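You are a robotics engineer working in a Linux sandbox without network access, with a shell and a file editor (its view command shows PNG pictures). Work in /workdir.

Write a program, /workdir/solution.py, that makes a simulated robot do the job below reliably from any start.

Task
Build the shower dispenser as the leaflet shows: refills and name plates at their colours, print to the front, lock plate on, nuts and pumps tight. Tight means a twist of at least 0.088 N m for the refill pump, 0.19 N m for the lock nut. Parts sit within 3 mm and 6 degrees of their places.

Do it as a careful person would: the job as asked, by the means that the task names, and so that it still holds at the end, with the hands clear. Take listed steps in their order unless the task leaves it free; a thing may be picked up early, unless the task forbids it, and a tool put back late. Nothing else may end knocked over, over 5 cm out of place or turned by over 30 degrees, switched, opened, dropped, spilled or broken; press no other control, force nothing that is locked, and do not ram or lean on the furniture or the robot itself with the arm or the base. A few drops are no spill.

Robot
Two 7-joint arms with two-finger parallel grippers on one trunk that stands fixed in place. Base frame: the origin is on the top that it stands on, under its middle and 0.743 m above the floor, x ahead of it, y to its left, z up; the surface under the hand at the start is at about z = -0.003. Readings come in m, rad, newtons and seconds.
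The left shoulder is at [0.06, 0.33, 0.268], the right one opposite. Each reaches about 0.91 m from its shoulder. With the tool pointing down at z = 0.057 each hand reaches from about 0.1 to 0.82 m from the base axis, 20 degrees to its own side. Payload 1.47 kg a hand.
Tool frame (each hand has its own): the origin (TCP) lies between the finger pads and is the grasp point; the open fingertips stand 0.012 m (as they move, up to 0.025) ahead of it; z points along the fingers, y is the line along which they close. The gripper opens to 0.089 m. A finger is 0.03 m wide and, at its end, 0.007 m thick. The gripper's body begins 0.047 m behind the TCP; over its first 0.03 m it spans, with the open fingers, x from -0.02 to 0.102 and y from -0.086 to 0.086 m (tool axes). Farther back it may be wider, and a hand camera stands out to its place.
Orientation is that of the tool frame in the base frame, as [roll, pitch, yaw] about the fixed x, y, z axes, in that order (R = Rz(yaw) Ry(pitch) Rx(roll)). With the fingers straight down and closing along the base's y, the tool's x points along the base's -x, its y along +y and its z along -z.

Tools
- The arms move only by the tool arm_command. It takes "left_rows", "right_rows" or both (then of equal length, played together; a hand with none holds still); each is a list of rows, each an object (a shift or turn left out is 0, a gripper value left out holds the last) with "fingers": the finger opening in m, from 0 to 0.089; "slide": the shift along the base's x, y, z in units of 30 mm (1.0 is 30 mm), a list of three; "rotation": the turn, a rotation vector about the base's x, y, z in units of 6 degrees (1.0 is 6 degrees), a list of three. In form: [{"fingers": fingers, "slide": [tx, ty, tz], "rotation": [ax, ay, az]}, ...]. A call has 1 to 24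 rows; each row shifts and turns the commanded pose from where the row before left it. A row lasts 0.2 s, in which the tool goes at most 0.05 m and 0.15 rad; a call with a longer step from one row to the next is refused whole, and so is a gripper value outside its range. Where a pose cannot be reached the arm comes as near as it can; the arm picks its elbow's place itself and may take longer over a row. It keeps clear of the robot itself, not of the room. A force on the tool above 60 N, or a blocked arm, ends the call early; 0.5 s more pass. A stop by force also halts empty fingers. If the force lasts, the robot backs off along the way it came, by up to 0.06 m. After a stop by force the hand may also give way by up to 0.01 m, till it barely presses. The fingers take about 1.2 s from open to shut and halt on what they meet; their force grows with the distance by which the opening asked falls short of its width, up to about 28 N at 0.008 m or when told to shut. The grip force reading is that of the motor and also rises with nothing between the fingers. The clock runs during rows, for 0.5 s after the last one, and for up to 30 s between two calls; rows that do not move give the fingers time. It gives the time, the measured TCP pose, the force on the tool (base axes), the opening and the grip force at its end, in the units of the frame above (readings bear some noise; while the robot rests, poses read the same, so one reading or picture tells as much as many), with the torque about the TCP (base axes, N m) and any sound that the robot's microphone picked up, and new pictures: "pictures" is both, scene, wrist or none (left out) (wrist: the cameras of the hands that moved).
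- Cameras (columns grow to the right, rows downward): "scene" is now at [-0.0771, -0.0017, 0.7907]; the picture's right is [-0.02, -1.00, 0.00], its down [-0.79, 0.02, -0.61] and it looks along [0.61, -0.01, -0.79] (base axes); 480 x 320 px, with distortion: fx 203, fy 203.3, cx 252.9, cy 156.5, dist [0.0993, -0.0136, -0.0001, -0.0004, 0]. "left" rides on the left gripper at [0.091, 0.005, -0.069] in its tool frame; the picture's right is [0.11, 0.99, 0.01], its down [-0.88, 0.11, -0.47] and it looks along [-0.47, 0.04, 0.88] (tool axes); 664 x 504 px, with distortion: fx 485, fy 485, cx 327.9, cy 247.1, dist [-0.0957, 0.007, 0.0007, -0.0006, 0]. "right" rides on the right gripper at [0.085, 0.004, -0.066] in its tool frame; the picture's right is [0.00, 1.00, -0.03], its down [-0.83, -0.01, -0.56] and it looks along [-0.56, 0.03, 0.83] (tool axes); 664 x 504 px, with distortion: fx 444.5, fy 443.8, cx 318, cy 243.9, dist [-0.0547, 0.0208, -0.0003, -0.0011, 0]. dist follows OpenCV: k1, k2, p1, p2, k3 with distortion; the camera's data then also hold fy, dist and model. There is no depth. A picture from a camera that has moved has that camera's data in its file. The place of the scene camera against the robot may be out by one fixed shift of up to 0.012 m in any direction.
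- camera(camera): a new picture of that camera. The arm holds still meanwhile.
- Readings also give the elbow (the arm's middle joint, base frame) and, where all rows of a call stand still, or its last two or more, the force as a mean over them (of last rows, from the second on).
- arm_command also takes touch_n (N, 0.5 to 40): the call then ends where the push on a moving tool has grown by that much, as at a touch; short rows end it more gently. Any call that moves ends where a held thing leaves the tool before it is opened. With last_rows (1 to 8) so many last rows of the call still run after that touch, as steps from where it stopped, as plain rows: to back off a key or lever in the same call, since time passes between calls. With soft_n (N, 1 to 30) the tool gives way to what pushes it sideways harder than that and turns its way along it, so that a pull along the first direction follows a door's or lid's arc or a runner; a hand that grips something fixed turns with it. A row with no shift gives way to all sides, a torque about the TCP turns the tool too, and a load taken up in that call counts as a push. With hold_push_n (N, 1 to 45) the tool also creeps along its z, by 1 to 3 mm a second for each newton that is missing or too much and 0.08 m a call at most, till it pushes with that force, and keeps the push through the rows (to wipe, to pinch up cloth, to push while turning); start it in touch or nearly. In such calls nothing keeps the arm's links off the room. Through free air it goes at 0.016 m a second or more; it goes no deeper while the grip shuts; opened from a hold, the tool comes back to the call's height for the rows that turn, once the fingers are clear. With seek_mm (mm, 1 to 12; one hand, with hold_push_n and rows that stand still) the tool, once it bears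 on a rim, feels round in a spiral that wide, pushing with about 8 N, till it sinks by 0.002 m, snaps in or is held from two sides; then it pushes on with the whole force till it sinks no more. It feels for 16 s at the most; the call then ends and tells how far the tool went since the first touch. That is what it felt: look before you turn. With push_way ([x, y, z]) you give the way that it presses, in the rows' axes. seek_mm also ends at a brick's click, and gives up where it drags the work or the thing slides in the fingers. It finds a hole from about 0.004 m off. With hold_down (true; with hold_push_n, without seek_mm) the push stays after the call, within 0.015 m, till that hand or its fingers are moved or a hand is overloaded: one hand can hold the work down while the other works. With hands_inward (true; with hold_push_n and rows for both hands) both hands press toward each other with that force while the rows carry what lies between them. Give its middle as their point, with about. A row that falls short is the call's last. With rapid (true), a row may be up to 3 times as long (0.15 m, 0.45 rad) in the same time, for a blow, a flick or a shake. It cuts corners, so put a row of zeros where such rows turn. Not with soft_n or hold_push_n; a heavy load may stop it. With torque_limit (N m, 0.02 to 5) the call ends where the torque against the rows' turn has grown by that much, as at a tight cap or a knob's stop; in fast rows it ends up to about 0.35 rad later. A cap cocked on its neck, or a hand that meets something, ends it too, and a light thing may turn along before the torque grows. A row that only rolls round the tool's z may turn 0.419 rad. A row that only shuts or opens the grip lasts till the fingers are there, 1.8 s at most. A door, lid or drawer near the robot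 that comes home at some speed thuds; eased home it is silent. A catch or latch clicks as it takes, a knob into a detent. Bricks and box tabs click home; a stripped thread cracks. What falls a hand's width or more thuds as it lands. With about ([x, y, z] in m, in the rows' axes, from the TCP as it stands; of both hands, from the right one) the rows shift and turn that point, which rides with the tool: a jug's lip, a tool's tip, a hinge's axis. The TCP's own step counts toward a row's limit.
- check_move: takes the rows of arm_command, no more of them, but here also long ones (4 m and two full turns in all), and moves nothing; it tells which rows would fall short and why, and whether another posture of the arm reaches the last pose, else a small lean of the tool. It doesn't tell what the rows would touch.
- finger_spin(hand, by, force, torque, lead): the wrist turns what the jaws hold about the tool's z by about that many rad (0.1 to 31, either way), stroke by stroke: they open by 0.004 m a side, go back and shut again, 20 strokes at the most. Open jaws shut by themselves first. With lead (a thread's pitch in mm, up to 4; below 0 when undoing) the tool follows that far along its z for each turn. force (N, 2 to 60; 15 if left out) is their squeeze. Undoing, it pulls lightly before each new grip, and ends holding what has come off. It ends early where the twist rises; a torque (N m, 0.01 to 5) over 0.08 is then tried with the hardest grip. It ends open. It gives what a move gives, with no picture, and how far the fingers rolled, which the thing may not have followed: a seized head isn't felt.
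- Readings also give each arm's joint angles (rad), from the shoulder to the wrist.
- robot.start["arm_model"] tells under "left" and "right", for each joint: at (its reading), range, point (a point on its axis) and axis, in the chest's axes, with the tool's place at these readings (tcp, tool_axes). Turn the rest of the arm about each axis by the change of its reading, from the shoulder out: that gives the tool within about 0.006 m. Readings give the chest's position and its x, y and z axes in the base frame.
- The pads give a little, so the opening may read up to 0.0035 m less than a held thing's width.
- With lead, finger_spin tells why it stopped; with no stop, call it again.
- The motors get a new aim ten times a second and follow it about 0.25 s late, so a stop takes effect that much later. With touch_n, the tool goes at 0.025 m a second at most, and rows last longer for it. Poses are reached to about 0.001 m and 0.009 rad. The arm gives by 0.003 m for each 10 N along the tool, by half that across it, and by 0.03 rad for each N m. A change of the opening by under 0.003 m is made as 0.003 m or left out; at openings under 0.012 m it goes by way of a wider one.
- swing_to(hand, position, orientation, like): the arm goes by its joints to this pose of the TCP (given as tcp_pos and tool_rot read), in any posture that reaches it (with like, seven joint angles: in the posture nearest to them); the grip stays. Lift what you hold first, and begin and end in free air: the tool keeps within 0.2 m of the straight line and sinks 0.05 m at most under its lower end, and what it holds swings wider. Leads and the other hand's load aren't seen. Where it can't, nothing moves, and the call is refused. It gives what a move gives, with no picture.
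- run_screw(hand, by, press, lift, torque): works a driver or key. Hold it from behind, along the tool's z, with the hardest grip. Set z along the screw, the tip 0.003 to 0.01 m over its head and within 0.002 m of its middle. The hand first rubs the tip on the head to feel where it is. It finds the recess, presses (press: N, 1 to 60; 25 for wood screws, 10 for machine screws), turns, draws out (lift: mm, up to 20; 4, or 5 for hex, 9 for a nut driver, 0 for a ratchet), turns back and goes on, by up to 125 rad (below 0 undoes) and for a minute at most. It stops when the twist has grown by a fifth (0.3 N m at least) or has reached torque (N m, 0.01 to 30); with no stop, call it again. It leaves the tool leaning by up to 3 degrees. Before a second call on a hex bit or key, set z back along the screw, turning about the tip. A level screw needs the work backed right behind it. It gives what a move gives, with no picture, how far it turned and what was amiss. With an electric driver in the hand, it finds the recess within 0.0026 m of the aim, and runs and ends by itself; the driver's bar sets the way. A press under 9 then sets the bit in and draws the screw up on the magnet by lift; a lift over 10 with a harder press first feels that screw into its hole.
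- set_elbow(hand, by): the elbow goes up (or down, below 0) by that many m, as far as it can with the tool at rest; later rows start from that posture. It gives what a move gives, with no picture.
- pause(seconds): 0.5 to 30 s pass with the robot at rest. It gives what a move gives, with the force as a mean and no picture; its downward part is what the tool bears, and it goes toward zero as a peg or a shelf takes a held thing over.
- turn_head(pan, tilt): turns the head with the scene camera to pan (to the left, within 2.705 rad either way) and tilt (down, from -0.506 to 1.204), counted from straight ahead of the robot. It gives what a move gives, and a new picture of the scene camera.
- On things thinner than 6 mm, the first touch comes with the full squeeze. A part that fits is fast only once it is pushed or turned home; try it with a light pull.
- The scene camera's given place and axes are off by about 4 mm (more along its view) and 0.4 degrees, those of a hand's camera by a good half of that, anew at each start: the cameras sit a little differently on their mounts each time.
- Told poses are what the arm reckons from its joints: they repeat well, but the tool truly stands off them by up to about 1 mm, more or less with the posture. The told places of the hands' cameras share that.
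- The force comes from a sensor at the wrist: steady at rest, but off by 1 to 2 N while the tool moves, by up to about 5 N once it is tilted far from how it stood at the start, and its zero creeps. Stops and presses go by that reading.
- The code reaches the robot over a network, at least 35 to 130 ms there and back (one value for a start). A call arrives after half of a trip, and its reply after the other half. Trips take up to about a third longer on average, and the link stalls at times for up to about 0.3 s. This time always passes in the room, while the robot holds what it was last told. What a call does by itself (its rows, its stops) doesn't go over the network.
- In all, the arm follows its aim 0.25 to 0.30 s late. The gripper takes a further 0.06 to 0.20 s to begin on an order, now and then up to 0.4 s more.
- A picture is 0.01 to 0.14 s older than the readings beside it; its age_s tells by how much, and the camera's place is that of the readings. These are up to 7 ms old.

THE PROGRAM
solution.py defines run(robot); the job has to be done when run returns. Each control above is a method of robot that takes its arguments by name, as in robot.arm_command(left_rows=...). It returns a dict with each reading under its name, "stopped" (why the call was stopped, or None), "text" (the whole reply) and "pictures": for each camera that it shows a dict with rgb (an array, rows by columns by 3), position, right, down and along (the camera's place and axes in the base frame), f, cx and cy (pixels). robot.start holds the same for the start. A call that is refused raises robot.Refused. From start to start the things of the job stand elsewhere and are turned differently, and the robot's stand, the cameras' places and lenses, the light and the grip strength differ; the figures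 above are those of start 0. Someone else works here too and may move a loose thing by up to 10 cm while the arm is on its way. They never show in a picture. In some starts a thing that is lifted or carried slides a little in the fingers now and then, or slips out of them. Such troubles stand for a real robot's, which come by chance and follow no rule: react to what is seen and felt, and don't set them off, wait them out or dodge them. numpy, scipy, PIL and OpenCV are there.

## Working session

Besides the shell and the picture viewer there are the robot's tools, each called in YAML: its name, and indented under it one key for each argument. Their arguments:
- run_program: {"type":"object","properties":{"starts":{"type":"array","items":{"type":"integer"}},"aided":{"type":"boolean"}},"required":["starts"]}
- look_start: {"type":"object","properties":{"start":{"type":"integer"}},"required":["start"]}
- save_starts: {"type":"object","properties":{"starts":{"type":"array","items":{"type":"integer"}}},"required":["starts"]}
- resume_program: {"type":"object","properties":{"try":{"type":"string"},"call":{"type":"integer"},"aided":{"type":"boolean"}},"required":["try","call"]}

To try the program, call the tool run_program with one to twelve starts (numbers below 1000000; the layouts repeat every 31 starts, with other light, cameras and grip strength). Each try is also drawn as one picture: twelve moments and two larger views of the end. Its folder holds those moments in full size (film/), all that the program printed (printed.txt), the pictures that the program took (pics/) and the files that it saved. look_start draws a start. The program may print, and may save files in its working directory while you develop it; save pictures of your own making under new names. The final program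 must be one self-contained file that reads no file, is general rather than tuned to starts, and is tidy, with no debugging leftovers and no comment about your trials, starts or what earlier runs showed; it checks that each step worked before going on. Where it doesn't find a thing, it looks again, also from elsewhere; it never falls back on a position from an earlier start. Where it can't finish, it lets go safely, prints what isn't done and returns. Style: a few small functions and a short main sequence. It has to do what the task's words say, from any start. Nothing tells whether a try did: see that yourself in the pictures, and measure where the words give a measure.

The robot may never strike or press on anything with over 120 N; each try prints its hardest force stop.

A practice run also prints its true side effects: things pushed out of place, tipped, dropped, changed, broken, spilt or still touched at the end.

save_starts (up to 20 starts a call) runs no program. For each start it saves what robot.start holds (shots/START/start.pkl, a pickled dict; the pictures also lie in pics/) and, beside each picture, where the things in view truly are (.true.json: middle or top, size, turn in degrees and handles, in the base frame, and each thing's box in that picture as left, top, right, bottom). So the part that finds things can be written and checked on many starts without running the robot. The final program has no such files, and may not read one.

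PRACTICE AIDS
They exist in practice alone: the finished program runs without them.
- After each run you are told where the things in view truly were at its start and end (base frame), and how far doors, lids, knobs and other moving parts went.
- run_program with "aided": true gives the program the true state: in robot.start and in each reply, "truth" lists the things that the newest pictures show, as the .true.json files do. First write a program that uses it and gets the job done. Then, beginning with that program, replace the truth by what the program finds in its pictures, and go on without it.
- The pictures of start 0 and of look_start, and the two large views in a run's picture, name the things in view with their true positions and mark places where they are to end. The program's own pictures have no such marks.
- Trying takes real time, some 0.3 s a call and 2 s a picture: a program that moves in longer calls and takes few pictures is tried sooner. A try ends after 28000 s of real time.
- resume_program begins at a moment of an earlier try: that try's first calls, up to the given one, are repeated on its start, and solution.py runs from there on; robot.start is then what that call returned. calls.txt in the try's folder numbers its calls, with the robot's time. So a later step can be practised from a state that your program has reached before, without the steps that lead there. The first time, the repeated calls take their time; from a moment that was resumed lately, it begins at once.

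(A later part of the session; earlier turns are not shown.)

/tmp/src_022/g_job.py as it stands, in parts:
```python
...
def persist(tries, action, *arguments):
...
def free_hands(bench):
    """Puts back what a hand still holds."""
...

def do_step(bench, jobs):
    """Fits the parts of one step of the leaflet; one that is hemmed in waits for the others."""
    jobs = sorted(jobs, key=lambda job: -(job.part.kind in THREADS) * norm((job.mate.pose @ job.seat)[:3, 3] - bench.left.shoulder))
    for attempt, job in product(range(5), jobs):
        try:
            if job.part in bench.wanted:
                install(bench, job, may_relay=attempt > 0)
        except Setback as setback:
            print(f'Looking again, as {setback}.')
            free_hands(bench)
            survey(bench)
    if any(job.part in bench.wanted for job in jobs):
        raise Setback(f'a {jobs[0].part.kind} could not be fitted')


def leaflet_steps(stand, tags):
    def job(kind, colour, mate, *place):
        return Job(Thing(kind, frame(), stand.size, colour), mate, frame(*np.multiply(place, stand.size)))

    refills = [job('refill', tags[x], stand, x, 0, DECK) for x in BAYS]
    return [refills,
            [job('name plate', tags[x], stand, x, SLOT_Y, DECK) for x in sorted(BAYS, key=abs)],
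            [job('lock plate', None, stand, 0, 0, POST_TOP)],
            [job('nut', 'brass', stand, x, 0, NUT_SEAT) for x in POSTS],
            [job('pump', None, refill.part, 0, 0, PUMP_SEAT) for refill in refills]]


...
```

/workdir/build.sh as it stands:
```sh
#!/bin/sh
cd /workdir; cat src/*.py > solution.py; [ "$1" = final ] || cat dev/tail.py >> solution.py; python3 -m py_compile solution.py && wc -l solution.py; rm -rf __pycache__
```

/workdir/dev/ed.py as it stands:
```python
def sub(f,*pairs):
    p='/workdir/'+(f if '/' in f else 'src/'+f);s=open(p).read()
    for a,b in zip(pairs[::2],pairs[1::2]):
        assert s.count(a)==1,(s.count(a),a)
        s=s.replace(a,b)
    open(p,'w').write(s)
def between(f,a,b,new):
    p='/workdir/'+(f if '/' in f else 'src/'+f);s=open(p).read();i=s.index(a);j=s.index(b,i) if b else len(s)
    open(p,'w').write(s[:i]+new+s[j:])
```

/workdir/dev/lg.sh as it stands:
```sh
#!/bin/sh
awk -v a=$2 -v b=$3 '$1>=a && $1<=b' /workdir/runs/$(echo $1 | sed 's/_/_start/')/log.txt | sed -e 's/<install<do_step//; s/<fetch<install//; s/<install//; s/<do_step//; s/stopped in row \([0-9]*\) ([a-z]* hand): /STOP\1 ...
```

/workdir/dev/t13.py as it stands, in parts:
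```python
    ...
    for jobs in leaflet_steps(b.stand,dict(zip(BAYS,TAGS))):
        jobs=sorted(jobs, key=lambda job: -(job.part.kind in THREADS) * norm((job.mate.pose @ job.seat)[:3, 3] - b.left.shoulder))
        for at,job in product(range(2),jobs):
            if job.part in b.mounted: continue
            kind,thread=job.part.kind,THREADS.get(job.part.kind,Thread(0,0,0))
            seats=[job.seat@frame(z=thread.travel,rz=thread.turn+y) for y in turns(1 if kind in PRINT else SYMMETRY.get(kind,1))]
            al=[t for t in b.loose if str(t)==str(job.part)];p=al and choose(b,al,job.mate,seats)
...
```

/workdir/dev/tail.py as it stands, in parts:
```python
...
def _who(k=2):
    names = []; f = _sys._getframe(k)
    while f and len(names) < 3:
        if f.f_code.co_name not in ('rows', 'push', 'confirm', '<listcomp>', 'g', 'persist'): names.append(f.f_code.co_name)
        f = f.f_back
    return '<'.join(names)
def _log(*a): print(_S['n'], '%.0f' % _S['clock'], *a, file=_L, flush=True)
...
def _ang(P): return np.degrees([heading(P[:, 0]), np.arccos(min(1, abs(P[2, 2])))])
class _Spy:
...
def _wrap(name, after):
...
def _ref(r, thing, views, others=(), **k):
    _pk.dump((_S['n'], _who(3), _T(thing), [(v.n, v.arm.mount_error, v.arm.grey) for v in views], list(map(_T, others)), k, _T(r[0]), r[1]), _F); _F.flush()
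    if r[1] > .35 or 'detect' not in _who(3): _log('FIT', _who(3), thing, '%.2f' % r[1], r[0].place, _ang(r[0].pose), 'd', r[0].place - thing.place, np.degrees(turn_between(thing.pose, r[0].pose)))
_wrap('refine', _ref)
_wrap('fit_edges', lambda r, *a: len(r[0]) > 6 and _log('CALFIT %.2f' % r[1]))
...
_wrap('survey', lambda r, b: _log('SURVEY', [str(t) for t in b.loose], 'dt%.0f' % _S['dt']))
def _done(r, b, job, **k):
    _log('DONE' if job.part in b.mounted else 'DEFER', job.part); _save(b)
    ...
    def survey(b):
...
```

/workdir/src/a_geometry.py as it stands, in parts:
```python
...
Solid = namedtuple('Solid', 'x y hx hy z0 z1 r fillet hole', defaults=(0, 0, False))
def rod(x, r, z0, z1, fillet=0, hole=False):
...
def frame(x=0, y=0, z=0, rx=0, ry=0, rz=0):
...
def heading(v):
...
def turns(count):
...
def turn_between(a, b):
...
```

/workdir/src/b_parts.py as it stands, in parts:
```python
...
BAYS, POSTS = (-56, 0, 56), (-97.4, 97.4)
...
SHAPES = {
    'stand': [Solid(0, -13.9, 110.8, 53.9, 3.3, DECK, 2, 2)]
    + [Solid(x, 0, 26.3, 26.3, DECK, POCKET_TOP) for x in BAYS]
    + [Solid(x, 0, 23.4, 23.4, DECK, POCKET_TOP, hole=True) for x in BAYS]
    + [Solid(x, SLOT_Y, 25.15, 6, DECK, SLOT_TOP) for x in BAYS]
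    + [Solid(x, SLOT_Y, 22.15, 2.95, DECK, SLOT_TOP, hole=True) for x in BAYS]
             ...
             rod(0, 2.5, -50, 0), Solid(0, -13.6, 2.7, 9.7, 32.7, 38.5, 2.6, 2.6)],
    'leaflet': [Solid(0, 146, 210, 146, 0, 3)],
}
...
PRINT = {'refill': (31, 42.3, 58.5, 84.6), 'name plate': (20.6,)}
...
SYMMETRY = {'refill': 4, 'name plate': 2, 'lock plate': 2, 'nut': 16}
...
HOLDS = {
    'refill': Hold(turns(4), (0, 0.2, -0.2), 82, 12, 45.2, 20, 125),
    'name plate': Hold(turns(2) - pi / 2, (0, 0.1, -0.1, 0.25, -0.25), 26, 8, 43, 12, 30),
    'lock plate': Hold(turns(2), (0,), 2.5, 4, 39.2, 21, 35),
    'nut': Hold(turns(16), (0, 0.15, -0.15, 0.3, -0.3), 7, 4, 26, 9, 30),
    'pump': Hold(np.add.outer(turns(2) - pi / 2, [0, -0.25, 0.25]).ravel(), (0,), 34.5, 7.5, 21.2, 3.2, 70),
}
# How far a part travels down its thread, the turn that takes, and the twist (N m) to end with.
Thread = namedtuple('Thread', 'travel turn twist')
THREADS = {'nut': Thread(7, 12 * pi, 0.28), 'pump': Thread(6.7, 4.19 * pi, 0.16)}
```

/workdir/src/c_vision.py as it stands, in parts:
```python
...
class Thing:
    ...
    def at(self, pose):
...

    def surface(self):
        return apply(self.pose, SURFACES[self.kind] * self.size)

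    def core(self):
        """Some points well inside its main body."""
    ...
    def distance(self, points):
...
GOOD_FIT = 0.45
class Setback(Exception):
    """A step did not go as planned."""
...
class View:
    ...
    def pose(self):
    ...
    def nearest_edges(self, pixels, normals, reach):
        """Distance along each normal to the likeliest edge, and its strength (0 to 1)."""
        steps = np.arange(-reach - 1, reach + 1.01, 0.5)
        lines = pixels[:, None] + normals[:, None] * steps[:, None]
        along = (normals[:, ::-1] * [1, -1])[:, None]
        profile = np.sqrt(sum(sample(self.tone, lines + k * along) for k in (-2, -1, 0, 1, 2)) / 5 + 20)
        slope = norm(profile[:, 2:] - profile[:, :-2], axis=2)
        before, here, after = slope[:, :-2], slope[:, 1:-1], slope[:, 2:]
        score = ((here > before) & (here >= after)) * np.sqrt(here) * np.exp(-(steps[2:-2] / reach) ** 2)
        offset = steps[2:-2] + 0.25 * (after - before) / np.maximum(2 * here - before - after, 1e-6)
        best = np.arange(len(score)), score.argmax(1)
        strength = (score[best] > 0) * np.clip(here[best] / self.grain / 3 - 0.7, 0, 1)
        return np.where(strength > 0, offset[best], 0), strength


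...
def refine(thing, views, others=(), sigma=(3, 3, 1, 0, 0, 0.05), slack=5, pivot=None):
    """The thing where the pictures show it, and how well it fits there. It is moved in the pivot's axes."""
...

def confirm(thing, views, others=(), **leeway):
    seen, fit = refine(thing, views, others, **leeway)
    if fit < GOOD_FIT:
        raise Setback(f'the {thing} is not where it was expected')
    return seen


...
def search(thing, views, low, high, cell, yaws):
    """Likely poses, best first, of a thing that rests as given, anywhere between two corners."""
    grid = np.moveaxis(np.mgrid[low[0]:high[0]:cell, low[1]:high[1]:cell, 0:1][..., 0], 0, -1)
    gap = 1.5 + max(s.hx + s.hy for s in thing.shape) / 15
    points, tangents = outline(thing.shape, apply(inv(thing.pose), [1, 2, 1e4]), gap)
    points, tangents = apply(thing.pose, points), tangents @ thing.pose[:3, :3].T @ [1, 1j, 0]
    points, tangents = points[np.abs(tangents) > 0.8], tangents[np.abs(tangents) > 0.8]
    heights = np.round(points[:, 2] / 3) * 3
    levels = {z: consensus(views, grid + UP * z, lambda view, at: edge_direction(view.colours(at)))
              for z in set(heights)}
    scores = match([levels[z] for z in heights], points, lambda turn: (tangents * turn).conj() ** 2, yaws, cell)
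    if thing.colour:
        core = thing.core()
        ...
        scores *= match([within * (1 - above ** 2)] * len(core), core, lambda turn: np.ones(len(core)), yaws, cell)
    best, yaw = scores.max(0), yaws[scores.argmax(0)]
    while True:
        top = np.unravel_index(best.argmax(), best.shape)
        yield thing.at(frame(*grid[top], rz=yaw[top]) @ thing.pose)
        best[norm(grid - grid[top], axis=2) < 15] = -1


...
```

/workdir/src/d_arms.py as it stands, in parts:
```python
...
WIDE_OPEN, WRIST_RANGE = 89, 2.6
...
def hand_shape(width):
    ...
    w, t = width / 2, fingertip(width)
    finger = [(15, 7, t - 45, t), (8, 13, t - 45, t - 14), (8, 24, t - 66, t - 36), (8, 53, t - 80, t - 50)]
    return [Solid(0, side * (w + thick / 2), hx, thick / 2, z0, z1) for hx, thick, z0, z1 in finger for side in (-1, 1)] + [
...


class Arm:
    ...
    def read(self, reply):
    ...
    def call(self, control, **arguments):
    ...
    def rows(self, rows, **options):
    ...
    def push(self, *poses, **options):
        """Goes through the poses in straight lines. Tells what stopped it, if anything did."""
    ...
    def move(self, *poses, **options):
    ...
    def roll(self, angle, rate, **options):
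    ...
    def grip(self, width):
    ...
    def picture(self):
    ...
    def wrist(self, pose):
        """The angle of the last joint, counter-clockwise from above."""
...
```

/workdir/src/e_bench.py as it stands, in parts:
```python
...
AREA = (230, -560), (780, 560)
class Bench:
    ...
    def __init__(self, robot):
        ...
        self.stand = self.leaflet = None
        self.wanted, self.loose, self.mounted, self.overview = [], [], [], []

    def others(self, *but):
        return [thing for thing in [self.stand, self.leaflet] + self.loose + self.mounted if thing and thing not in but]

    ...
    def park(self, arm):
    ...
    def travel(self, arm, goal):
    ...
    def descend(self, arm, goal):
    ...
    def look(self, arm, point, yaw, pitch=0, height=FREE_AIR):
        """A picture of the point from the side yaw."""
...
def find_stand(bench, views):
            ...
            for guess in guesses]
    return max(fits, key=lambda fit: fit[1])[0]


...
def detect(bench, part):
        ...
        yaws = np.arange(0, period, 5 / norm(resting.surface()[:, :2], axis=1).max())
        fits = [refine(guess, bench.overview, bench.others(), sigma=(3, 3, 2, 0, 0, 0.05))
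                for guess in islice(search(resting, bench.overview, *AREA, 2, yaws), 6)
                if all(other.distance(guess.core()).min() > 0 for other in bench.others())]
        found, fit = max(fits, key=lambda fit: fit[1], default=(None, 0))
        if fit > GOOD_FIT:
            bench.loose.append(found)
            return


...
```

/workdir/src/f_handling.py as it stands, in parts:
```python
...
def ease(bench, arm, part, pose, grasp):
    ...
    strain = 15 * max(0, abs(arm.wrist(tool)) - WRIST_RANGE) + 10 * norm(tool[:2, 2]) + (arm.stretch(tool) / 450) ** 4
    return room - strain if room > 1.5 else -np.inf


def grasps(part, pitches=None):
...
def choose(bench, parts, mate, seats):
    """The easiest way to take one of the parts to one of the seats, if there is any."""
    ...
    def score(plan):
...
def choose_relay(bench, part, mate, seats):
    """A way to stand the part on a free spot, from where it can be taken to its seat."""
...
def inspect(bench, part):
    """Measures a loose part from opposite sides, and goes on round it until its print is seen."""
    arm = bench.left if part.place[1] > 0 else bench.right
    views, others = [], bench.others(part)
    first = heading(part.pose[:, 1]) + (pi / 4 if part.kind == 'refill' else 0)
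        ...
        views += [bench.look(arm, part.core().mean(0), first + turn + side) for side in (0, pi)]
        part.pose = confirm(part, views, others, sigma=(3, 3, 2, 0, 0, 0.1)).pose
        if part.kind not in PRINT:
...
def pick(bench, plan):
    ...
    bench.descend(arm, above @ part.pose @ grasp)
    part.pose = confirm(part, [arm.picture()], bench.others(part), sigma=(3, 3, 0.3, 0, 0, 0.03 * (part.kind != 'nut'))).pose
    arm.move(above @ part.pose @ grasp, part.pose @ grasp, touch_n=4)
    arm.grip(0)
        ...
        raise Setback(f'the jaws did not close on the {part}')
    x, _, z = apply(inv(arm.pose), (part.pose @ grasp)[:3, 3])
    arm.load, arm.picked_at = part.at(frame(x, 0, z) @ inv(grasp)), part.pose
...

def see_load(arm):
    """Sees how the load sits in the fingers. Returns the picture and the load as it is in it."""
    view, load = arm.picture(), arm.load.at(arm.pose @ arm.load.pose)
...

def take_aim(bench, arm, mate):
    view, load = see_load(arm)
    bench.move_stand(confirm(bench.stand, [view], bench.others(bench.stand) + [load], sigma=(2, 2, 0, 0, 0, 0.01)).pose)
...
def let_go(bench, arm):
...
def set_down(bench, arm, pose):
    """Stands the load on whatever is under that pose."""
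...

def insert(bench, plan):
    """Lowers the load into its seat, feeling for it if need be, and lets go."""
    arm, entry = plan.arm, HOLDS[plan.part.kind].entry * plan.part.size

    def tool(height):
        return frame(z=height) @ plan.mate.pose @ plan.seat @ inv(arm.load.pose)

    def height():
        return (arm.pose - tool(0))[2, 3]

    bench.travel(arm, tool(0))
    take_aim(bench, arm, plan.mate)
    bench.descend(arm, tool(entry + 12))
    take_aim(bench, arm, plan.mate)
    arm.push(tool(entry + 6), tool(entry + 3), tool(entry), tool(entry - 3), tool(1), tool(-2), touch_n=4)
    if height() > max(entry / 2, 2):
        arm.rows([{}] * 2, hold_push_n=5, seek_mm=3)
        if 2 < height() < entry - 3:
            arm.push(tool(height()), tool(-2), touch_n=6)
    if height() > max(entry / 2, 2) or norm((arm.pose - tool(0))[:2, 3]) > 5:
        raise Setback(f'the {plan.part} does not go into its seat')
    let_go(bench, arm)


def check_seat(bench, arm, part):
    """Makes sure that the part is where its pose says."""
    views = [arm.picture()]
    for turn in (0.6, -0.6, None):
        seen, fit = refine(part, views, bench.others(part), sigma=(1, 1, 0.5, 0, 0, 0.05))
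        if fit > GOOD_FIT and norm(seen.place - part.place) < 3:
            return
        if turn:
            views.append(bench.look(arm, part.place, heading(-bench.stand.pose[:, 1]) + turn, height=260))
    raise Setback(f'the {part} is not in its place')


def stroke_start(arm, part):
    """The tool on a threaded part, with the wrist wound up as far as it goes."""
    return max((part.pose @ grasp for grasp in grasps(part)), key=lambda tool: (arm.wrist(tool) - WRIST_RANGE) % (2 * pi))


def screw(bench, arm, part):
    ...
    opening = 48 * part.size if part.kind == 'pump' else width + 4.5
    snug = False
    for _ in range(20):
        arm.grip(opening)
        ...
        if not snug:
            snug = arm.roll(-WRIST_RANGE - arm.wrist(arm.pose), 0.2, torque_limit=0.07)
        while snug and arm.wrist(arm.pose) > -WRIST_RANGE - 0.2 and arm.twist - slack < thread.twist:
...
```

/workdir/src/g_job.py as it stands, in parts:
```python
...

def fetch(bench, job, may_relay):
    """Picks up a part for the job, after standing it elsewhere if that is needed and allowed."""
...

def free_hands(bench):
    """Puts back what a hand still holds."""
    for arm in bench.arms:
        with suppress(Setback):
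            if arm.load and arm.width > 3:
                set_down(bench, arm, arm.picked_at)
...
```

View /workdir/pics/m.png

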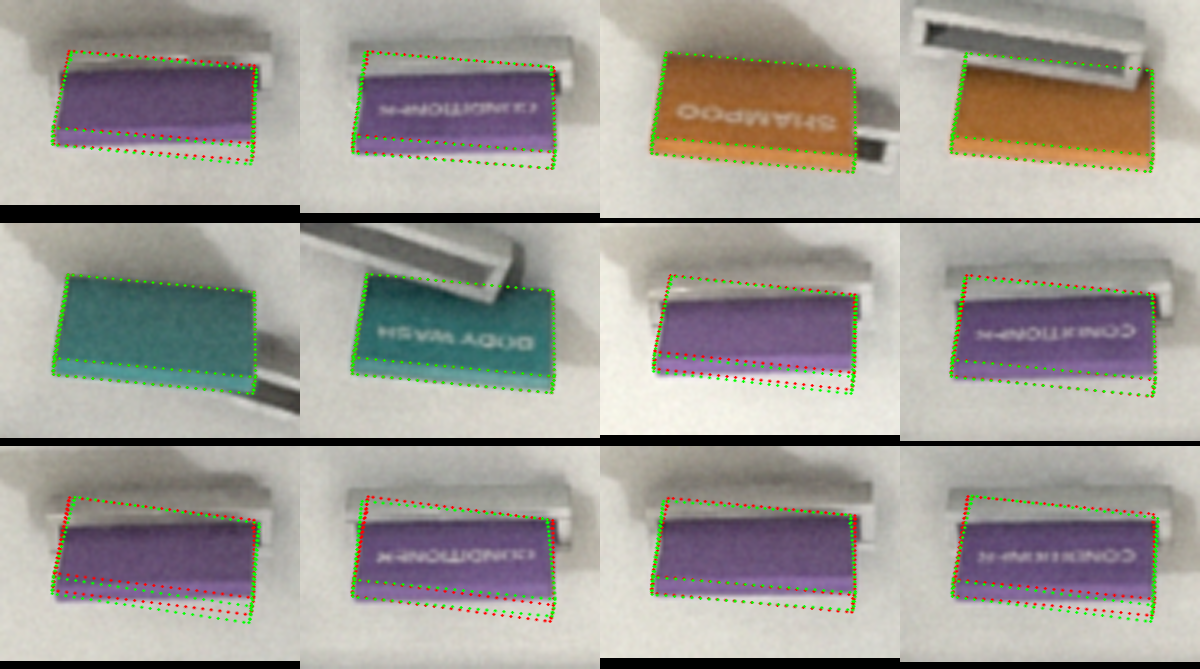

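```bash
cd /workdir && PYTHONPATH=dev python3 -B - <<'E'
from ed import *
sub('b_parts.py',"    'leaflet'","    'name plate holder': [Solid(0, 0, 26, 6, -2, 11)],\n    'pump holder': [rod(0, 10.8, -54, -1)],\n    'leaflet'")
sub('c_vision.py',"    def surface(self):",'''    def turned(self, yaw):
        return self.at(frame(*self.place, rz=yaw) @ frame(*-self.place) @ self.pose)

    def holders(self):
        """What may hide its foot while it stands on its tray."""
        kind = f'{self.kind} holder'
        return [Thing(kind, self.pose, self.size)] if kind in SHAPES and abs(self.pose[2, 2]) > 0.9 else []

    def surface(self):''',
'''def confirm(thing, views, others=(), **leeway):
    seen, fit = refine(thing, views, others, **leeway)
''','''def best(fits):
    return max(fits, key=lambda fit: fit[1], default=(None, 0))


def confirm(thing, views, others, yaws=(0,), **leeway):
    seen, fit = best(refine(thing.turned(yaw), views, others, **leeway) for yaw in yaws)
''',"""        best = np.arange(len(score)), score.argmax(1)
        strength = (score[best] > 0) * np.clip(here[best] / self.grain / 3 - 0.7, 0, 1)
        return np.where(strength > 0, offset[best], 0), strength""","""        top = np.arange(len(score)), score.argmax(1)
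        strength = (score[top] > 0) * np.clip(here[top] / self.grain / 3 - 0.7, 0, 1)
        return np.where(strength > 0, offset[top], 0), strength""","""    best, yaw = scores.max(0), yaws[scores.argmax(0)]
    while True:
        top = np.unravel_index(best.argmax(), best.shape)""","""    score, yaw = scores.max(0), yaws[scores.argmax(0)]
    while True:
        top = np.unravel_index(score.argmax(), score.shape)""","        best[norm","        score[norm")
sub('d_arms.py',"(8, 24, t - 66, t - 36), (8, 53, t - 80, t - 50)]","(8, 24, t - 66, t - 36), (8, 38, t - 80, t - 50), (8, 53, t - 92, t - 62)]")
sub('e_bench.py',"    return max(fits, key=lambda fit: fit[1])[0]","    return best(fits)[0]",
"""        fits = [refine(guess, bench.overview, bench.others(), sigma=(3, 3, 2, 0, 0, 0.05))
                for guess in islice(search(resting, bench.overview, *AREA, 2, yaws), 6)
                if all(other.distance(guess.core()).min() > 0 for other in bench.others())]
        found, fit = max(fits, key=lambda fit: fit[1], default=(None, 0))
""","""        found, fit = best(refine(guess, bench.overview, bench.others() + guess.holders(), sigma=(3, 3, 2, 0, 0, 0.05))
                          for guess in islice(search(resting, bench.overview, *AREA, 2, yaws), 6)
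                          if all(other.distance(guess.core()).min() > 0 for other in bench.others()))
""","        self.wanted, self.loose, self.mounted, self.overview = [], [], [], []\n","""        self.wanted, self.loose, self.mounted, self.overview = [], [], [], []
        self.missed = []  # tool poses at which a part could not be taken
        self.pump_turn = 0.0  # from catching on its thread to tight
""")
sub('b_parts.py',"""# How far a part travels down its thread, the turn that takes, and the twist (N m) to end with.
Thread = namedtuple('Thread', 'travel turn twist')
THREADS = {'nut': Thread(7, 12 * pi, 0.28), 'pump': Thread(6.7, 4.19 * pi, 0.16)}""","""# How far a part travels down its thread, the opening that clears it all round, and the twist (N m) to end with.
Thread = namedtuple('Thread', 'travel opening twist')
THREADS = {'nut': Thread(7, 31, 0.28), 'pump': Thread(6.7, 49, 0.16)}""")
sub('f_handling.py',"    return room - strain if room > 1.5","    strain += 12 * sum(norm((tool - miss)[:3, 3]) < 12 and norm(turn_between(tool, miss)) < 0.5 for miss in bench.missed)\n    return room - strain if room > 1.5",
"views, others = [], bench.others(part)","views, others = [], bench.others(part) + part.holders()",
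"confirm(part, views, others, sigma","confirm(part, views, others, (0, 0.12, -0.12), sigma",
"""    part.pose = confirm(part, [arm.picture()], bench.others(part), sigma=(3, 3, 0.3, 0, 0, 0.03 * (part.kind != 'nut'))).pose
""","""    leeway = 3, 3, 0.3, 0, 0, 0.02 * (part.kind != 'nut')
    part.pose = confirm(part, [arm.picture()], bench.others(part) + part.holders(), sigma=leeway).pose
    bench.missed.append(part.pose @ grasp)
""","    x, _, z = apply","    bench.missed.pop()\n    x, _, z = apply")
between('f_handling.py','def see_load','def take_aim','''def see_load(bench, arm):
    """Sees how the load sits in the fingers. Returns the picture and the load as it is in it."""
    view, load = arm.picture(), arm.load.at(arm.pose @ arm.load.pose)
    if arm.width < 3:
        raise Setback(f'the {load} has left the fingers')
    others, pivot = bench.others(), arm.pose @ frame(z=15)
    yaw = 0.02 if load.kind in ('name plate', 'pump') else 0.003
    steady, steady_fit = refine(load, [view], others, sigma=(0.7, 0.3, 0, 0, 0.004, yaw), slack=0, pivot=pivot)
    slid, slid_fit = best(refine(load.at(frame(z=-drop) @ load.pose), [view], others,
                                 sigma=(2, 0.3, 3, 0, 0.05, yaw), slack=10, pivot=pivot) for drop in (0, 8, 22, 36))
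    load = slid if slid_fit > steady_fit + 0.12 else steady
    arm.load.pose = inv(arm.pose) @ load.pose
    return view, load


''')
sub('f_handling.py',"    view, load = see_load(arm)","    view, load = see_load(bench, arm)","    see_load(arm)\n","    see_load(bench, arm)\n")
between('f_handling.py','def insert',None,'''def insert(bench, plan):
    """Lowers the load into its seat, feeling for it if need be, and lets go."""
    arm, entry = plan.arm, HOLDS[plan.part.kind].entry * plan.part.size

    def tool(height):
        return frame(z=height) @ plan.mate.pose @ plan.seat @ inv(arm.load.pose)

    def stuck():
        return (arm.pose - tool(0))[2, 3] > max(entry / 2, 2)

    bench.travel(arm, tool(0))
    take_aim(bench, arm, plan.mate)
    bench.descend(arm, tool(entry + 12))
    take_aim(bench, arm, plan.mate)
    arm.push(*map(tool, (entry + 6, entry + 3, entry, entry - 2, 0.5, -1, -2.5)), touch_n=4)
    if stuck():
        arm.rows([{}] * 4, hold_push_n=4, push_way=[0, 0, -1])
        see_load(bench, arm)
    if stuck():
        arm.rows([{}] * 2, hold_push_n=5, push_way=[0, 0, -1], seek_mm=3)
    if stuck() or norm((arm.pose - tool(0))[:2, 3]) > 5:
        raise Setback(f'the {plan.part} does not go into its seat')
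    let_go(bench, arm)


def check_seat(bench, arm, part):
    """Makes sure that the part is where its pose says. Returns it as it is seen."""
    views = [arm.picture()]
    for turn in (0.6, -0.6, None):
        seen, fit = best(refine(part.turned(yaw), views, bench.others(part), sigma=(1, 1, 0.5, 0, 0, 0.05))
                         for yaw in ((0, 0.1, -0.1) if part.kind == 'pump' else (0,)))
        if fit > GOOD_FIT and norm(seen.place - part.place) < 3:
            return seen
        if turn:
            views.append(bench.look(arm, part.place, heading(-bench.stand.pose[:, 1]) + turn, height=260))
    raise Setback(f'the {part} is not in its place')


# ---------------------------------------------------------------- threads

def wind_up(arm, part, way):
    """Opens round a threaded part and winds the wrist up for a stroke: way 1 undoes it, -1 tightens it."""
    tools = [part.pose @ grasp for grasp in grasps(part, pitches=[0])]
    start = max(tools, key=lambda tool: (-way * arm.wrist(tool) - WRIST_RANGE) % (2 * pi))
    turn = arm.wrist(start) - arm.wrist(arm.aim)
    arm.grip(THREADS[part.kind].opening * part.size)
    arm.move(start @ frame(rz=turn), touch_n=5)
    arm.roll(turn, 0.4)
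    return inv(arm.pose) @ part.pose


def tighten(arm, twist):
    """Turns on in small steps until two readings in a row show the twist, or the wrist is at its end."""
    while arm.wrist(arm.pose) > -WRIST_RANGE - 0.2:
        arm.rows([{'rotation': [0, 0, -0.25], 'fingers': 0}])
        if arm.twist > twist:
            arm.call('pause', seconds=0.5)
            if arm.twist > twist - 0.02:
                return True


def screw(arm, part):
    """Turns a part that has caught on its thread, stroke by stroke, until it is tight. Returns the turn."""
    snug, turned = False, 0
    for _ in range(20):
        held, first, slack = wind_up(arm, part, -1), arm.wrist(arm.pose), arm.twist
        arm.grip(0 if snug else HOLDS[part.kind].width * part.size - 2)
        snug = snug or arm.roll(-WRIST_RANGE - first, 0.2, torque_limit=0.07)
        tight = snug and tighten(arm, slack + THREADS[part.kind].twist)
        turned += first - arm.wrist(arm.pose)
        part.pose = frame(*part.place, rz=heading((arm.pose @ held)[:, 0]))
        if tight:
            arm.grip(THREADS[part.kind].opening * part.size + 6)
            return turned
    raise Setback(f'the {part} does not get tight')


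def unscrew(arm, part, turn):
    """Undoes a threaded part by at least that turn, and keeps it in the hand."""
    while turn > 0:
        held = wind_up(arm, part, 1)
        stroke = min(WRIST_RANGE - arm.wrist(arm.pose), turn)
        arm.grip(0)
        arm.roll(stroke, 0.2)
        part.pose = frame(*part.place, rz=heading((arm.pose @ held)[:, 0]))
        turn -= stroke
    part.pose = frame(z=THREADS[part.kind].travel * part.size) @ part.pose
    held = wind_up(arm, part, 1)
    arm.grip(0)
    arm.move(frame(z=20) @ arm.aim, touch_n=4)
    arm.load, arm.picked_at = part.at(held), part.pose


''')
between('g_job.py','def fetch','def free_hands','''def seats_for(bench, job):
    """The poses against its mate in which the part is let go."""
    kind = job.part.kind
    start = job.seat @ frame(z=THREADS[kind].travel * job.part.size) if kind in THREADS else job.seat
    yaws = [bench.pump_turn] if kind == 'pump' else [0] if kind in PRINT else turns(SYMMETRY[kind])
    return [start @ frame(rz=yaw) for yaw in yaws]


def fetch(bench, job, may_relay):
    """Picks up a part for the job, after standing it elsewhere if that is needed and allowed."""
    seats = seats_for(bench, job)
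    for _ in range(3):
        alike = [thing for thing in bench.loose if str(thing) == str(job.part)]
        if not alike:
            raise Setback(f'no {job.part} is to be seen')
        plan = choose(bench, alike, job.mate, seats)
        part = plan.part if plan else alike[0]
        inspect(bench, part)
        if plan := choose(bench, [part], job.mate, seats):
            pick(bench, plan)
        if plan or not may_relay:
            return plan
        relay = choose_relay(bench, part, job.mate, seats)
        pick(bench, relay)
        set_down(bench, relay.arm, relay.mate.pose @ relay.seat)
    raise Setback(f'the {job.part} cannot be brought within reach')


def fasten(bench, job, plan):
    """Seats the part that is in the hand. Returns how far it ends turned from the front."""
    persist(3, insert, bench, plan)
    job.part.pose = job.mate.pose @ frame(z=(job.seat - plan.seat)[2, 3]) @ plan.seat
    turned = screw(plan.arm, job.part) if job.part.kind in THREADS else 0
    return turned, turn_between(bench.stand.pose, check_seat(bench, plan.arm, job.part).pose)[2]


def install(bench, job, may_relay):
    if plan := fetch(bench, job, may_relay):
        turned, askew = fasten(bench, job, plan)
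        if job.part.kind == 'pump':
            bench.pump_turn -= askew
            if abs(askew) > 0.08:
                unscrew(plan.arm, job.part, turned + 0.5)
                fasten(bench, job, plan._replace(seat=seats_for(bench, job)[0]))
        bench.wanted.remove(job.part)
        bench.mounted.append(job.part)


''')
sub('g_job.py',"""    for arm in bench.arms:
        bench.park(arm)""","""    for arm in bench.arms:
        with suppress(Setback):
            persist(2, bench.park, arm)""")
E
python3 dev/resume.py 022_40 434
```

```text
1170 solution.py
[81, 106, 137, 161, 188, 216, 243, 269, 352, 434, 482, 535, 591, 591]
```

resume_program:
  try: "022_start40"
  call: 434

```text
start 40: the program ran to its end; ended at 1259 s after 238 calls; force stops 0; side effects: none; picture: runs/023_start40/film.png
truly, at the start (base frame, m): dispenser stand middle [0.507, 0.045, 0.06], turned 164.0 degrees; shampoo refill middle [0.524, -0.233, 0.056], turned 83.0 degrees; shampoo plate middle [0.533, -0.129, 0.014], turned 85.0 degrees; conditioner refill middle [0.463, -0.203, 0.056], turned -12.0 degrees; conditioner plate middle [0.428, -0.147, 0.014], turned 81.0 degrees; body wash refill middle [0.593, -0.223, 0.056], turned -51.0 degrees; body wash plate middle [0.593, -0.129, 0.014], turned -89.0 degrees; lock plate middle [0.559, 0.402, 0.013], turned 150.0 degrees; lock nut middle [0.579, 0.302, 0.006], turned -85.0 degrees; lock nut middle [0.503, 0.364, 0.006], turned -118.0 degrees; refill pump middle [0.58, 0.252, 0.046], turned 64.0 degrees; refill pump middle [0.488, 0.273, 0.042], turned 81.0 degrees; refill pump middle [0.435, 0.323, 0.046], turned 64.0 degrees; pump tray middle [0.529, 0.34, 0.028], turned 64.0 degrees; bottle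 tray middle [0.522, -0.176, 0.002], turned 90.0 degrees; shower dispenser leaflet middle [0.209, 0.026, 0.128], turned 81.0 degrees
truly, at the end (base frame, m): dispenser stand middle [0.506, 0.043, 0.06], turned 164.0 degrees; shampoo refill middle [0.553, 0.015, 0.065], turned 163.0 degrees; conditioner refill middle [0.502, 0.031, 0.065], turned 162.0 degrees; conditioner plate middle [0.516, 0.08, 0.024], turned 164.0 degrees; body wash refill middle [0.451, 0.046, 0.065], turned 163.0 degrees; body wash plate middle [0.465, 0.095, 0.024], turned 163.0 degrees; lock plate middle [0.502, 0.03, 0.106], turned -17.0 degrees; lock nut middle [0.412, 0.057, 0.115], turned 134.0 degrees; refill pump middle [0.452, 0.05, 0.107], turned 166.0 degrees; refill pump middle [0.503, 0.034, 0.107], turned 162.0 degrees; refill pump middle [0.554, 0.018, 0.107], turned 165.0 degrees; yellow t-shirt middle [0.306, -0.395, 0.027], its own corners (two of the hem, then the upper outer ends) [[0.31, -0.316, -0.003], [0.311, -0.388, -0.004], [0.203, -0.434, -0.004], [0.388, -0.348, -0.004]], the middle of its top edge [0.276, -0.476, 0.0], 20% lying open; pump tray middle [0.529, 0.34, 0.028], turned 64.0 degrees
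670 The dispenser is built.
672 clock 1259.1 cpu 16
```

```bash
cd /workdir && dev/lg.sh 023_40 476 484 150; echo; dev/lg.sh 023_40 498 552 150 | grep -v "grip<wind_up\|roll<wind"; grep "check_seat" runs/023_start40/log.txt | sed 's/  */ /g'
```

```text
476 894 grip<let_go<insert l [554.1 15.4 168.5] y74.2 F [-0.5, 0.2, -0.3] T 0.0 w44.0 
477 895 grip<wind_up<screw l [554.2 15.5 168.5] y74.2 F [-0.3, 0.2, -0.4] T 0.0 w47.2 
478 896 move<wind_up<screw l [553.9 16.2 162.9] y74.2 F [-0.5, 0.2, -0.3] T 0.01 w47.2 
479 896 roll<wind_up<screw l [554.3 16.7 163. ] y88.4 F [-0.4, 0.2, -0.3] T 0.01 w47.2 
480 898 grip<screw<fasten l [554. 16.2 162.9] y88.4 F [-0.4, 0.1, -0.2] T 0.01 w20.8 
481 904 roll<screw<fasten l [553.6 15.7 161. ] y178.6 F [-2.8, -0.9, -0.2] T 0.02 w20.8 
482 905 grip<wind_up<screw l [554.4 16. 162.9] y178.5 F [-0.4, 0.1, -0.4] T 0.01 w47.2 
483 907 roll<wind_up<screw l [554.1 16.6 163.4] y-1.1 F [0.0, 0.2, -0.4] T 0.0 w47.2 
484 909 grip<screw<fasten l [554.4 15.8 163.4] y-1.6 F [0.9, -1.8, -0.5] T 0.0 w20.8 

498 938 tighten<screw<fasten l [554.1 16.1 162.2] y-136.5 F [-0.5, 0.2, -0.2] T 0.07 w20.8 
499 939 tighten<screw<fasten l [554.2 16. 162.1] y-137.8 F [-0.1, -0.1, -0.4] T 0.26 w20.8 
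501 942 grip<screw<fasten l [554.2 16. 162.1] y-138.4 F [-0.5, 0.4, -0.3] T 0.01 w53.1 
503 943 FIT <genexpr><best<check_seat pump 0.76 [554. 14.9 112.3] [119.5 0. ] d [-0.1 -1.1 0. ] [0. 0. 1.8]
503 943 FIT <genexpr><best<check_seat pump 0.78 [554. 14.8 112.3] [120.1 0. ] d [-0.1 -1.2 0. ] [0. 0. -3.3]
503 943 FIT <genexpr><best<check_seat pump 0.71 [554. 14.9 112.3] [112.1 0. ] d [-0.1 -1.1 0. ] [0. 0. 0.1]
505 945 move<wind_up<unscrew l [554.4 15.7 163. ] y-138.4 F [-0.7, 0.2, -0.4] T 0.0 w47.2 
507 947 grip<unscrew l [554.5 15.8 162.8] y-175.3 F [-0.3, -0.3, -0.3] T 0.06 w20.8 
508 953 roll<unscrew l [554.5 15.4 165. ] y94.6 F [-2.3, 1.2, 3.7] T -0.01 w20.8 
509 954 roll<unscrew l [554.5 15.4 165.2] y117.1 F [-2.4, 1.4, 3.5] T -0.01 w20.8 
512 959 grip<unscrew l [554.2 15.8 163.1] y-62.8 F [-0.6, 0.4, -0.5] T 0.02 w20.3 
513 963 roll<unscrew l [554.4 15.6 164.5] y117.1 F [-1.1, 0.7, 2.5] T 0.0 w20.3 
516 968 grip<unscrew l [554.1 15.6 162.9] y-62.7 F [-0.2, 0.4, 0.0] T 0.0 w20.3 
517 972 roll<unscrew l [554.5 15.4 164.3] y117.1 F [-1.1, 0.7, 2.1] T -0.01 w20.3 
520 977 grip<unscrew l [553.9 15.9 163.4] y-62.8 F [-0.6, 0.3, -0.3] T 0.02 w20.3 
521 981 roll<unscrew l [554.4 15.4 164.4] y81.9 F [-0.7, 0.1, 2.5] T 0.0 w20.3 
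523 983 move<wind_up<unscrew l [553.7 16.4 169.5] y81.4 F [-0.5, 0.4, -0.6] T 0.0 w47.2 
525 986 grip<unscrew l [553.8 16.2 169.6] y-97.9 F [-0.6, 0.2, -0.3] T 0.0 w20.8 
526 988 move<unscrew l [554.1 15.8 189.6] y-97.9 F [-0.7, 0.3, -0.7] T 0.0 w20.8 
527 989 move<fly<travel l [554.1 15.9 294.2] y-97.9 F [-0.6, 0.2, -0.6] T 0.0 w20.8 
528 991 swing<fly<travel l [553.8 16. 294.7] y-85.1 F [-0.5, 0.6, -0.8] T 0.0 w20.8 [0.5 0.4 0. 1.3 -0. 1.4 -0.9] 
530 992 FIT see_load<take_aim<insert pump 0.78 [554. 14.7 243.1] [-152.6 0. ] d [-0.2 -1.1 -0. ] [0. 0. -0.5]
530 992 FIT <genexpr><best<see_load pump 0.81 [553.9 15.1 242.7] [-152.6 0.3] d [-0.2 -0.6 -0.5] [0.3 0. -0.4]
530 992 FIT <genexpr><best<see_load pump 0.77 [553.8 15.3 242.3] [-152. 0.2] d [-0.3 -0.4 7.2] [0.2 0. 0.2]
530 992 FIT <genexpr><best<see_load pump 0.52 [553. 21.6 228.9] [-151.7 3.5] d [-1.1 5.9 7.8] [3.5 0.3 0.5]
530 992 FIT <genexpr><best<see_load pump 0.34 [553.1 22. 215.6] [-151.9 2.4] d [-1. 6.2 8.4] [2.4 0.2 0.2]
530 992 FIT <genexpr><best<take_aim stand 0.70 [503. 30.2 -4.1] [164. 0.] d [0.4 -0.5 0. ] [0. 0. 0.]
530 992 FIT take_aim<insert<fasten orange refill 0.89 [554.3 15.1 8.5] [164. 0.] d [-0.2 -0.5 0. ] [0. 0. 0.]
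531 998 move<descend<insert l [554.3 16.2 185. ] y-84.6 F [-0.6, 0.1, -0.5] T 0.0 w20.8 
533 999 FIT see_load<take_aim<insert pump 0.78 [554.2 15.4 133.7] [-151.8 0. ] d [-0.4 0.1 0. ] [-0. -0. 0.2]
533 999 FIT <genexpr><best<see_load pump 0.78 [554.3 15.2 133.8] [-151.7 0.3] d [-0.4 -0. 0. ] [-0.3 -0. 0.4]
533 999 FIT <genexpr><best<see_load pump 0.77 [554.2 15.4 133.4] [-151.4 0.5] d [-0.4 0.2 7.6] [-0.5 -0. 0.6]
533 999 FIT <genexpr><best<see_load pump 0.41 [554.3 17.2 112.6] [-152. 0.6] d [-0.3 2. 0.9] [0.6 0.1 0. ]
533 999 FIT <genexpr><best<see_load pump 0.35 [556.1 1.8 93.3] [-152.1 6.5] d [1.4 -13.5 -4.5] [-6.5 -0.6 0.1]
533 999 FIT <genexpr><best<take_aim stand 0.71 [502.9 30.6 -4.1] [164. 0.] d [-0.2 0.4 0. ] [0. 0. -0.]
533 999 FIT take_aim<insert<fasten orange refill 0.66 [553.7 15.5 8.5] [164. 0.] d [-0.5 0. 0. ] [0. 0. 0.]
534 1001 insert<fasten l [554.2 16.2 169.3] y-85.1 F [0.8, -0.6, -0.5] T 0.0 w20.8 STOP7 touch
535 1003 grip<let_go<insert l [554.1 16. 169.8] y-85.1 F [-0.6, 0.3, -0.5] T 0.0 w44.5 
537 1005 move<wind_up<screw l [553.1 15.9 162.9] y-85.1 F [-0.5, 0.3, -0.3] T 0.01 w47.2 
539 1009 grip<screw<fasten l [554.3 15.9 163.8] y103.8 F [2.1, 0.0, -0.3] T 0.0 w20.8 
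540 1015 roll<screw<fasten l [554.1 16.1 161.6] y-170.3 F [4.1, -2.0, -0.4] T 0.01 w20.8 
541 1016 roll<screw<fasten l [554.2 16.2 161.6] y178.4 F [4.0, -1.5, -0.5] T 0.02 w20.8 
544 1022 grip<screw<fasten l [553.8 15.5 163.5] y27.1 F [-0.6, 0.3, -0.2] T 0.01 w20.8 
545 1026 roll<screw<fasten l [553.9 15.2 162. ] y178.0 F [5.0, -1.4, -0.4] T 0.02 w20.8 
548 1032 grip<screw<fasten l [553.6 15. 163.6] y-2.2 F [-0.6, 0.3, -0.2] T 0.0 w20.8 
549 1036 roll<screw<fasten l [553.7 15.2 161.9] y178.4 F [1.2, -1.5, -0.3] T -0.01 w20.8 
552 1042 grip<screw<fasten l [553.2 15.1 163.7] y-1.5 F [-0.5, 0.2, -0.3] T 0.0 w20.8 
503 943 FIT <genexpr><best<check_seat pump 0.76 [554. 14.9 112.3] [119.5 0. ] d [-0.1 -1.1 0. ] [0. 0. 1.8]
503 943 FIT <genexpr><best<check_seat pump 0.78 [554. 14.8 112.3] [120.1 0. ] d [-0.1 -1.2 0. ] [ 0. 0. -3.3]
503 943 FIT <genexpr><best<check_seat pump 0.71 [554. 14.9 112.3] [112.1 0. ] d [-0.1 -1.1 0. ] [0. 0. 0.1]
562 1052 FIT <genexpr><best<check_seat pump 0.78 [553.6 14.6 112. ] [164.4 0. ] d [-0. -0.8 -0.2] [0. 0. 2.2]
562 1052 FIT <genexpr><best<check_seat pump 0.79 [553.6 14.6 112.1] [165. 0.] d [-0. -0.9 -0.2] [ 0. 0. -2.9]
562 1052 FIT <genexpr><best<check_seat pump 0.75 [553.6 14.6 112. ] [155.4 0. ] d [-0. -0.8 -0.2] [ 0. 0. -1.1]
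615 1145 FIT <genexpr><best<check_seat pump 0.85 [503. 30. 112.] [161.4 0. ] d [-0.1 -0.6 -0.2] [0. 0. 2.4]
615 1145 FIT <genexpr><best<check_seat pump 0.83 [503. 30. 112.] [162. 0.] d [-0.1 -0.6 -0.2] [ 0. 0. -2.6]
615 1145 FIT <genexpr><best<check_seat pump 0.78 [503. 30. 112.] [151.9 0. ] d [-0.1 -0.6 -0.2] [ 0. 0. -1.4]
670 1255 FIT <genexpr><best<check_seat pump 0.82 [451.3 45.4 112.1] [166.4 0. ] d [-1.3 -0. -0.1] [ 0. 0. -1.2]
670 1255 FIT <genexpr><best<check_seat pump 0.74 [451.3 45.4 112.2] [172.9 0. ] d [-1.3 -0. -0.1] [ 0. 0. -0.4]
670 1255 FIT <genexpr><best<check_seat pump 0.83 [451.3 45.4 112.2] [166. 0.] d [-1.4 -0. -0.1] [0. 0. 4.1]
```

```bash
cd /workdir && PYTHONPATH=dev python3 -B - <<'E'
from ed import *
sub('f_handling.py',"until it is tight. Returns the turn.","until it is tight.","    snug, turned = False, 0\n","    snug = False\n",
"        held, first, slack = wind_up(arm, part, -1), arm.wrist(arm.pose), arm.twist\n","        held, slack = wind_up(arm, part, -1), arm.twist\n",
"-WRIST_RANGE - first","-WRIST_RANGE - arm.wrist(arm.pose)","        turned += first - arm.wrist(arm.pose)\n","","            return turned\n","            return\n")
between('f_handling.py','def unscrew','    part.pose = frame(z=THREADS','''def unscrew(arm, part):
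    """Undoes a threaded part and lifts it off."""
    for _ in range(6):
        held = wind_up(arm, part, 1)
        arm.grip(0)
        arm.roll(WRIST_RANGE - arm.wrist(arm.pose), 0.2)
        part.pose = frame(*part.place, rz=heading((arm.pose @ held)[:, 0]))
''')
between('g_job.py','def fasten','def free_hands','''def seat_part(bench, job, plan):
    persist(3, insert, bench, plan)
    job.part.pose = job.mate.pose @ frame(z=(job.seat - plan.seat)[2, 3]) @ plan.seat


def fasten(bench, job, plan):
    """Screws the part tight. A pump is started again from another angle until its nozzle ends up to the front."""
    for again in (True, True, False):
        start = job.part.pose
        screw(plan.arm, job.part)
        job.part.pose = check_seat(bench, plan.arm, job.part).pose
        if job.part.kind != 'pump':
            return
        bench.pump_turn = turn_between(job.part.pose, start)[2]
        if not again or abs(turn_between(bench.stand.pose, job.part.pose)[2]) < 0.08:
            return
        unscrew(plan.arm, job.part)
        seat_part(bench, job, plan._replace(seat=seats_for(bench, job)[0]))


def install(bench, job, may_relay):
    if plan := fetch(bench, job, may_relay):
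        seat_part(bench, job, plan)
        if job.part.kind in THREADS:
            fasten(bench, job, plan)
        else:
            check_seat(bench, plan.arm, job.part)
        bench.wanted.remove(job.part)
        bench.mounted.append(job.part)


''')
between('g_job.py','def do_step','def leaflet_steps','''def attempt(bench, job, may_relay):
    """Tries the job once. After a setback it frees the hands and looks at everything anew."""
    try:
        install(bench, job, may_relay)
    except Setback:
        free_hands(bench)
        survey(bench)
        raise


def do_step(bench, jobs):
    """Fits the parts of one step of the leaflet, the farthest first; one that is hemmed in waits for the others."""
    jobs = sorted(jobs, key=lambda job: -norm((job.mate.pose @ job.seat)[:3, 3] - bench.left.shoulder))
    for may_relay, job in product((False, False, True), jobs):
        if job.part in bench.wanted:
            persist(4, attempt, bench, job, may_relay)


''')
sub('g_job.py',"for x in sorted(BAYS, key=abs)]","for x in BAYS]")
sub('dev/tail.py',"'g', 'persist')","'g', 'persist', '<genexpr>', 'best', 'seat_part', 'attempt', 'install', 'do_step', 'fetch')",
"    if r[1] > .35 or 'detect' not in _who(3): _log('FIT', _who(3), thing, '%.2f' % r[1], r[0].place, _ang(r[0].pose), 'd', r[0].place - thing.place, np.degrees(turn_between(thing.pose, r[0].pose)))\n",
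"""    r[0].note = ('FIT', _who(3), thing, '%.2f' % r[1], r[0].place, _ang(r[0].pose), 'd', r[0].place - thing.place, np.degrees(turn_between(thing.pose, r[0].pose)))
    if _sys._getframe(2).f_code.co_name != '<genexpr>': _log(*r[0].note)
_wrap('best', lambda r, f: r[0] and _log(*r[0].note))
_sinit = Setback.__init__
Setback.__init__ = lambda s, *a: (_sinit(s, *a), _log('SETBACK', _who(2), *a))[0]
""","def _done(r, b, job, **k)","def _done(r, b, job, *k)")
s=open('/workdir/dev/t13.py').read()
s=s.replace("-(job.part.kind in THREADS) * norm","-norm").replace("            kind,thread=job.part.kind,THREADS.get(job.part.kind,Thread(0,0,0))\n","").replace("seats=[job.seat@frame(z=thread.travel,rz=thread.turn+y) for y in turns(1 if kind in PRINT else SYMMETRY.get(kind,1))]","seats=seats_for(b,job)")
open('/workdir/dev/t13.py','w').write(s)
E
./build.sh; python3 dev/t13.py
```

```text
1185 solution.py
11 | . RELAY[[12, 12], [1, 2]] | | | | 8s
18 | . RELAY[[5, -9], [2, 2]] | | | | 10s
```

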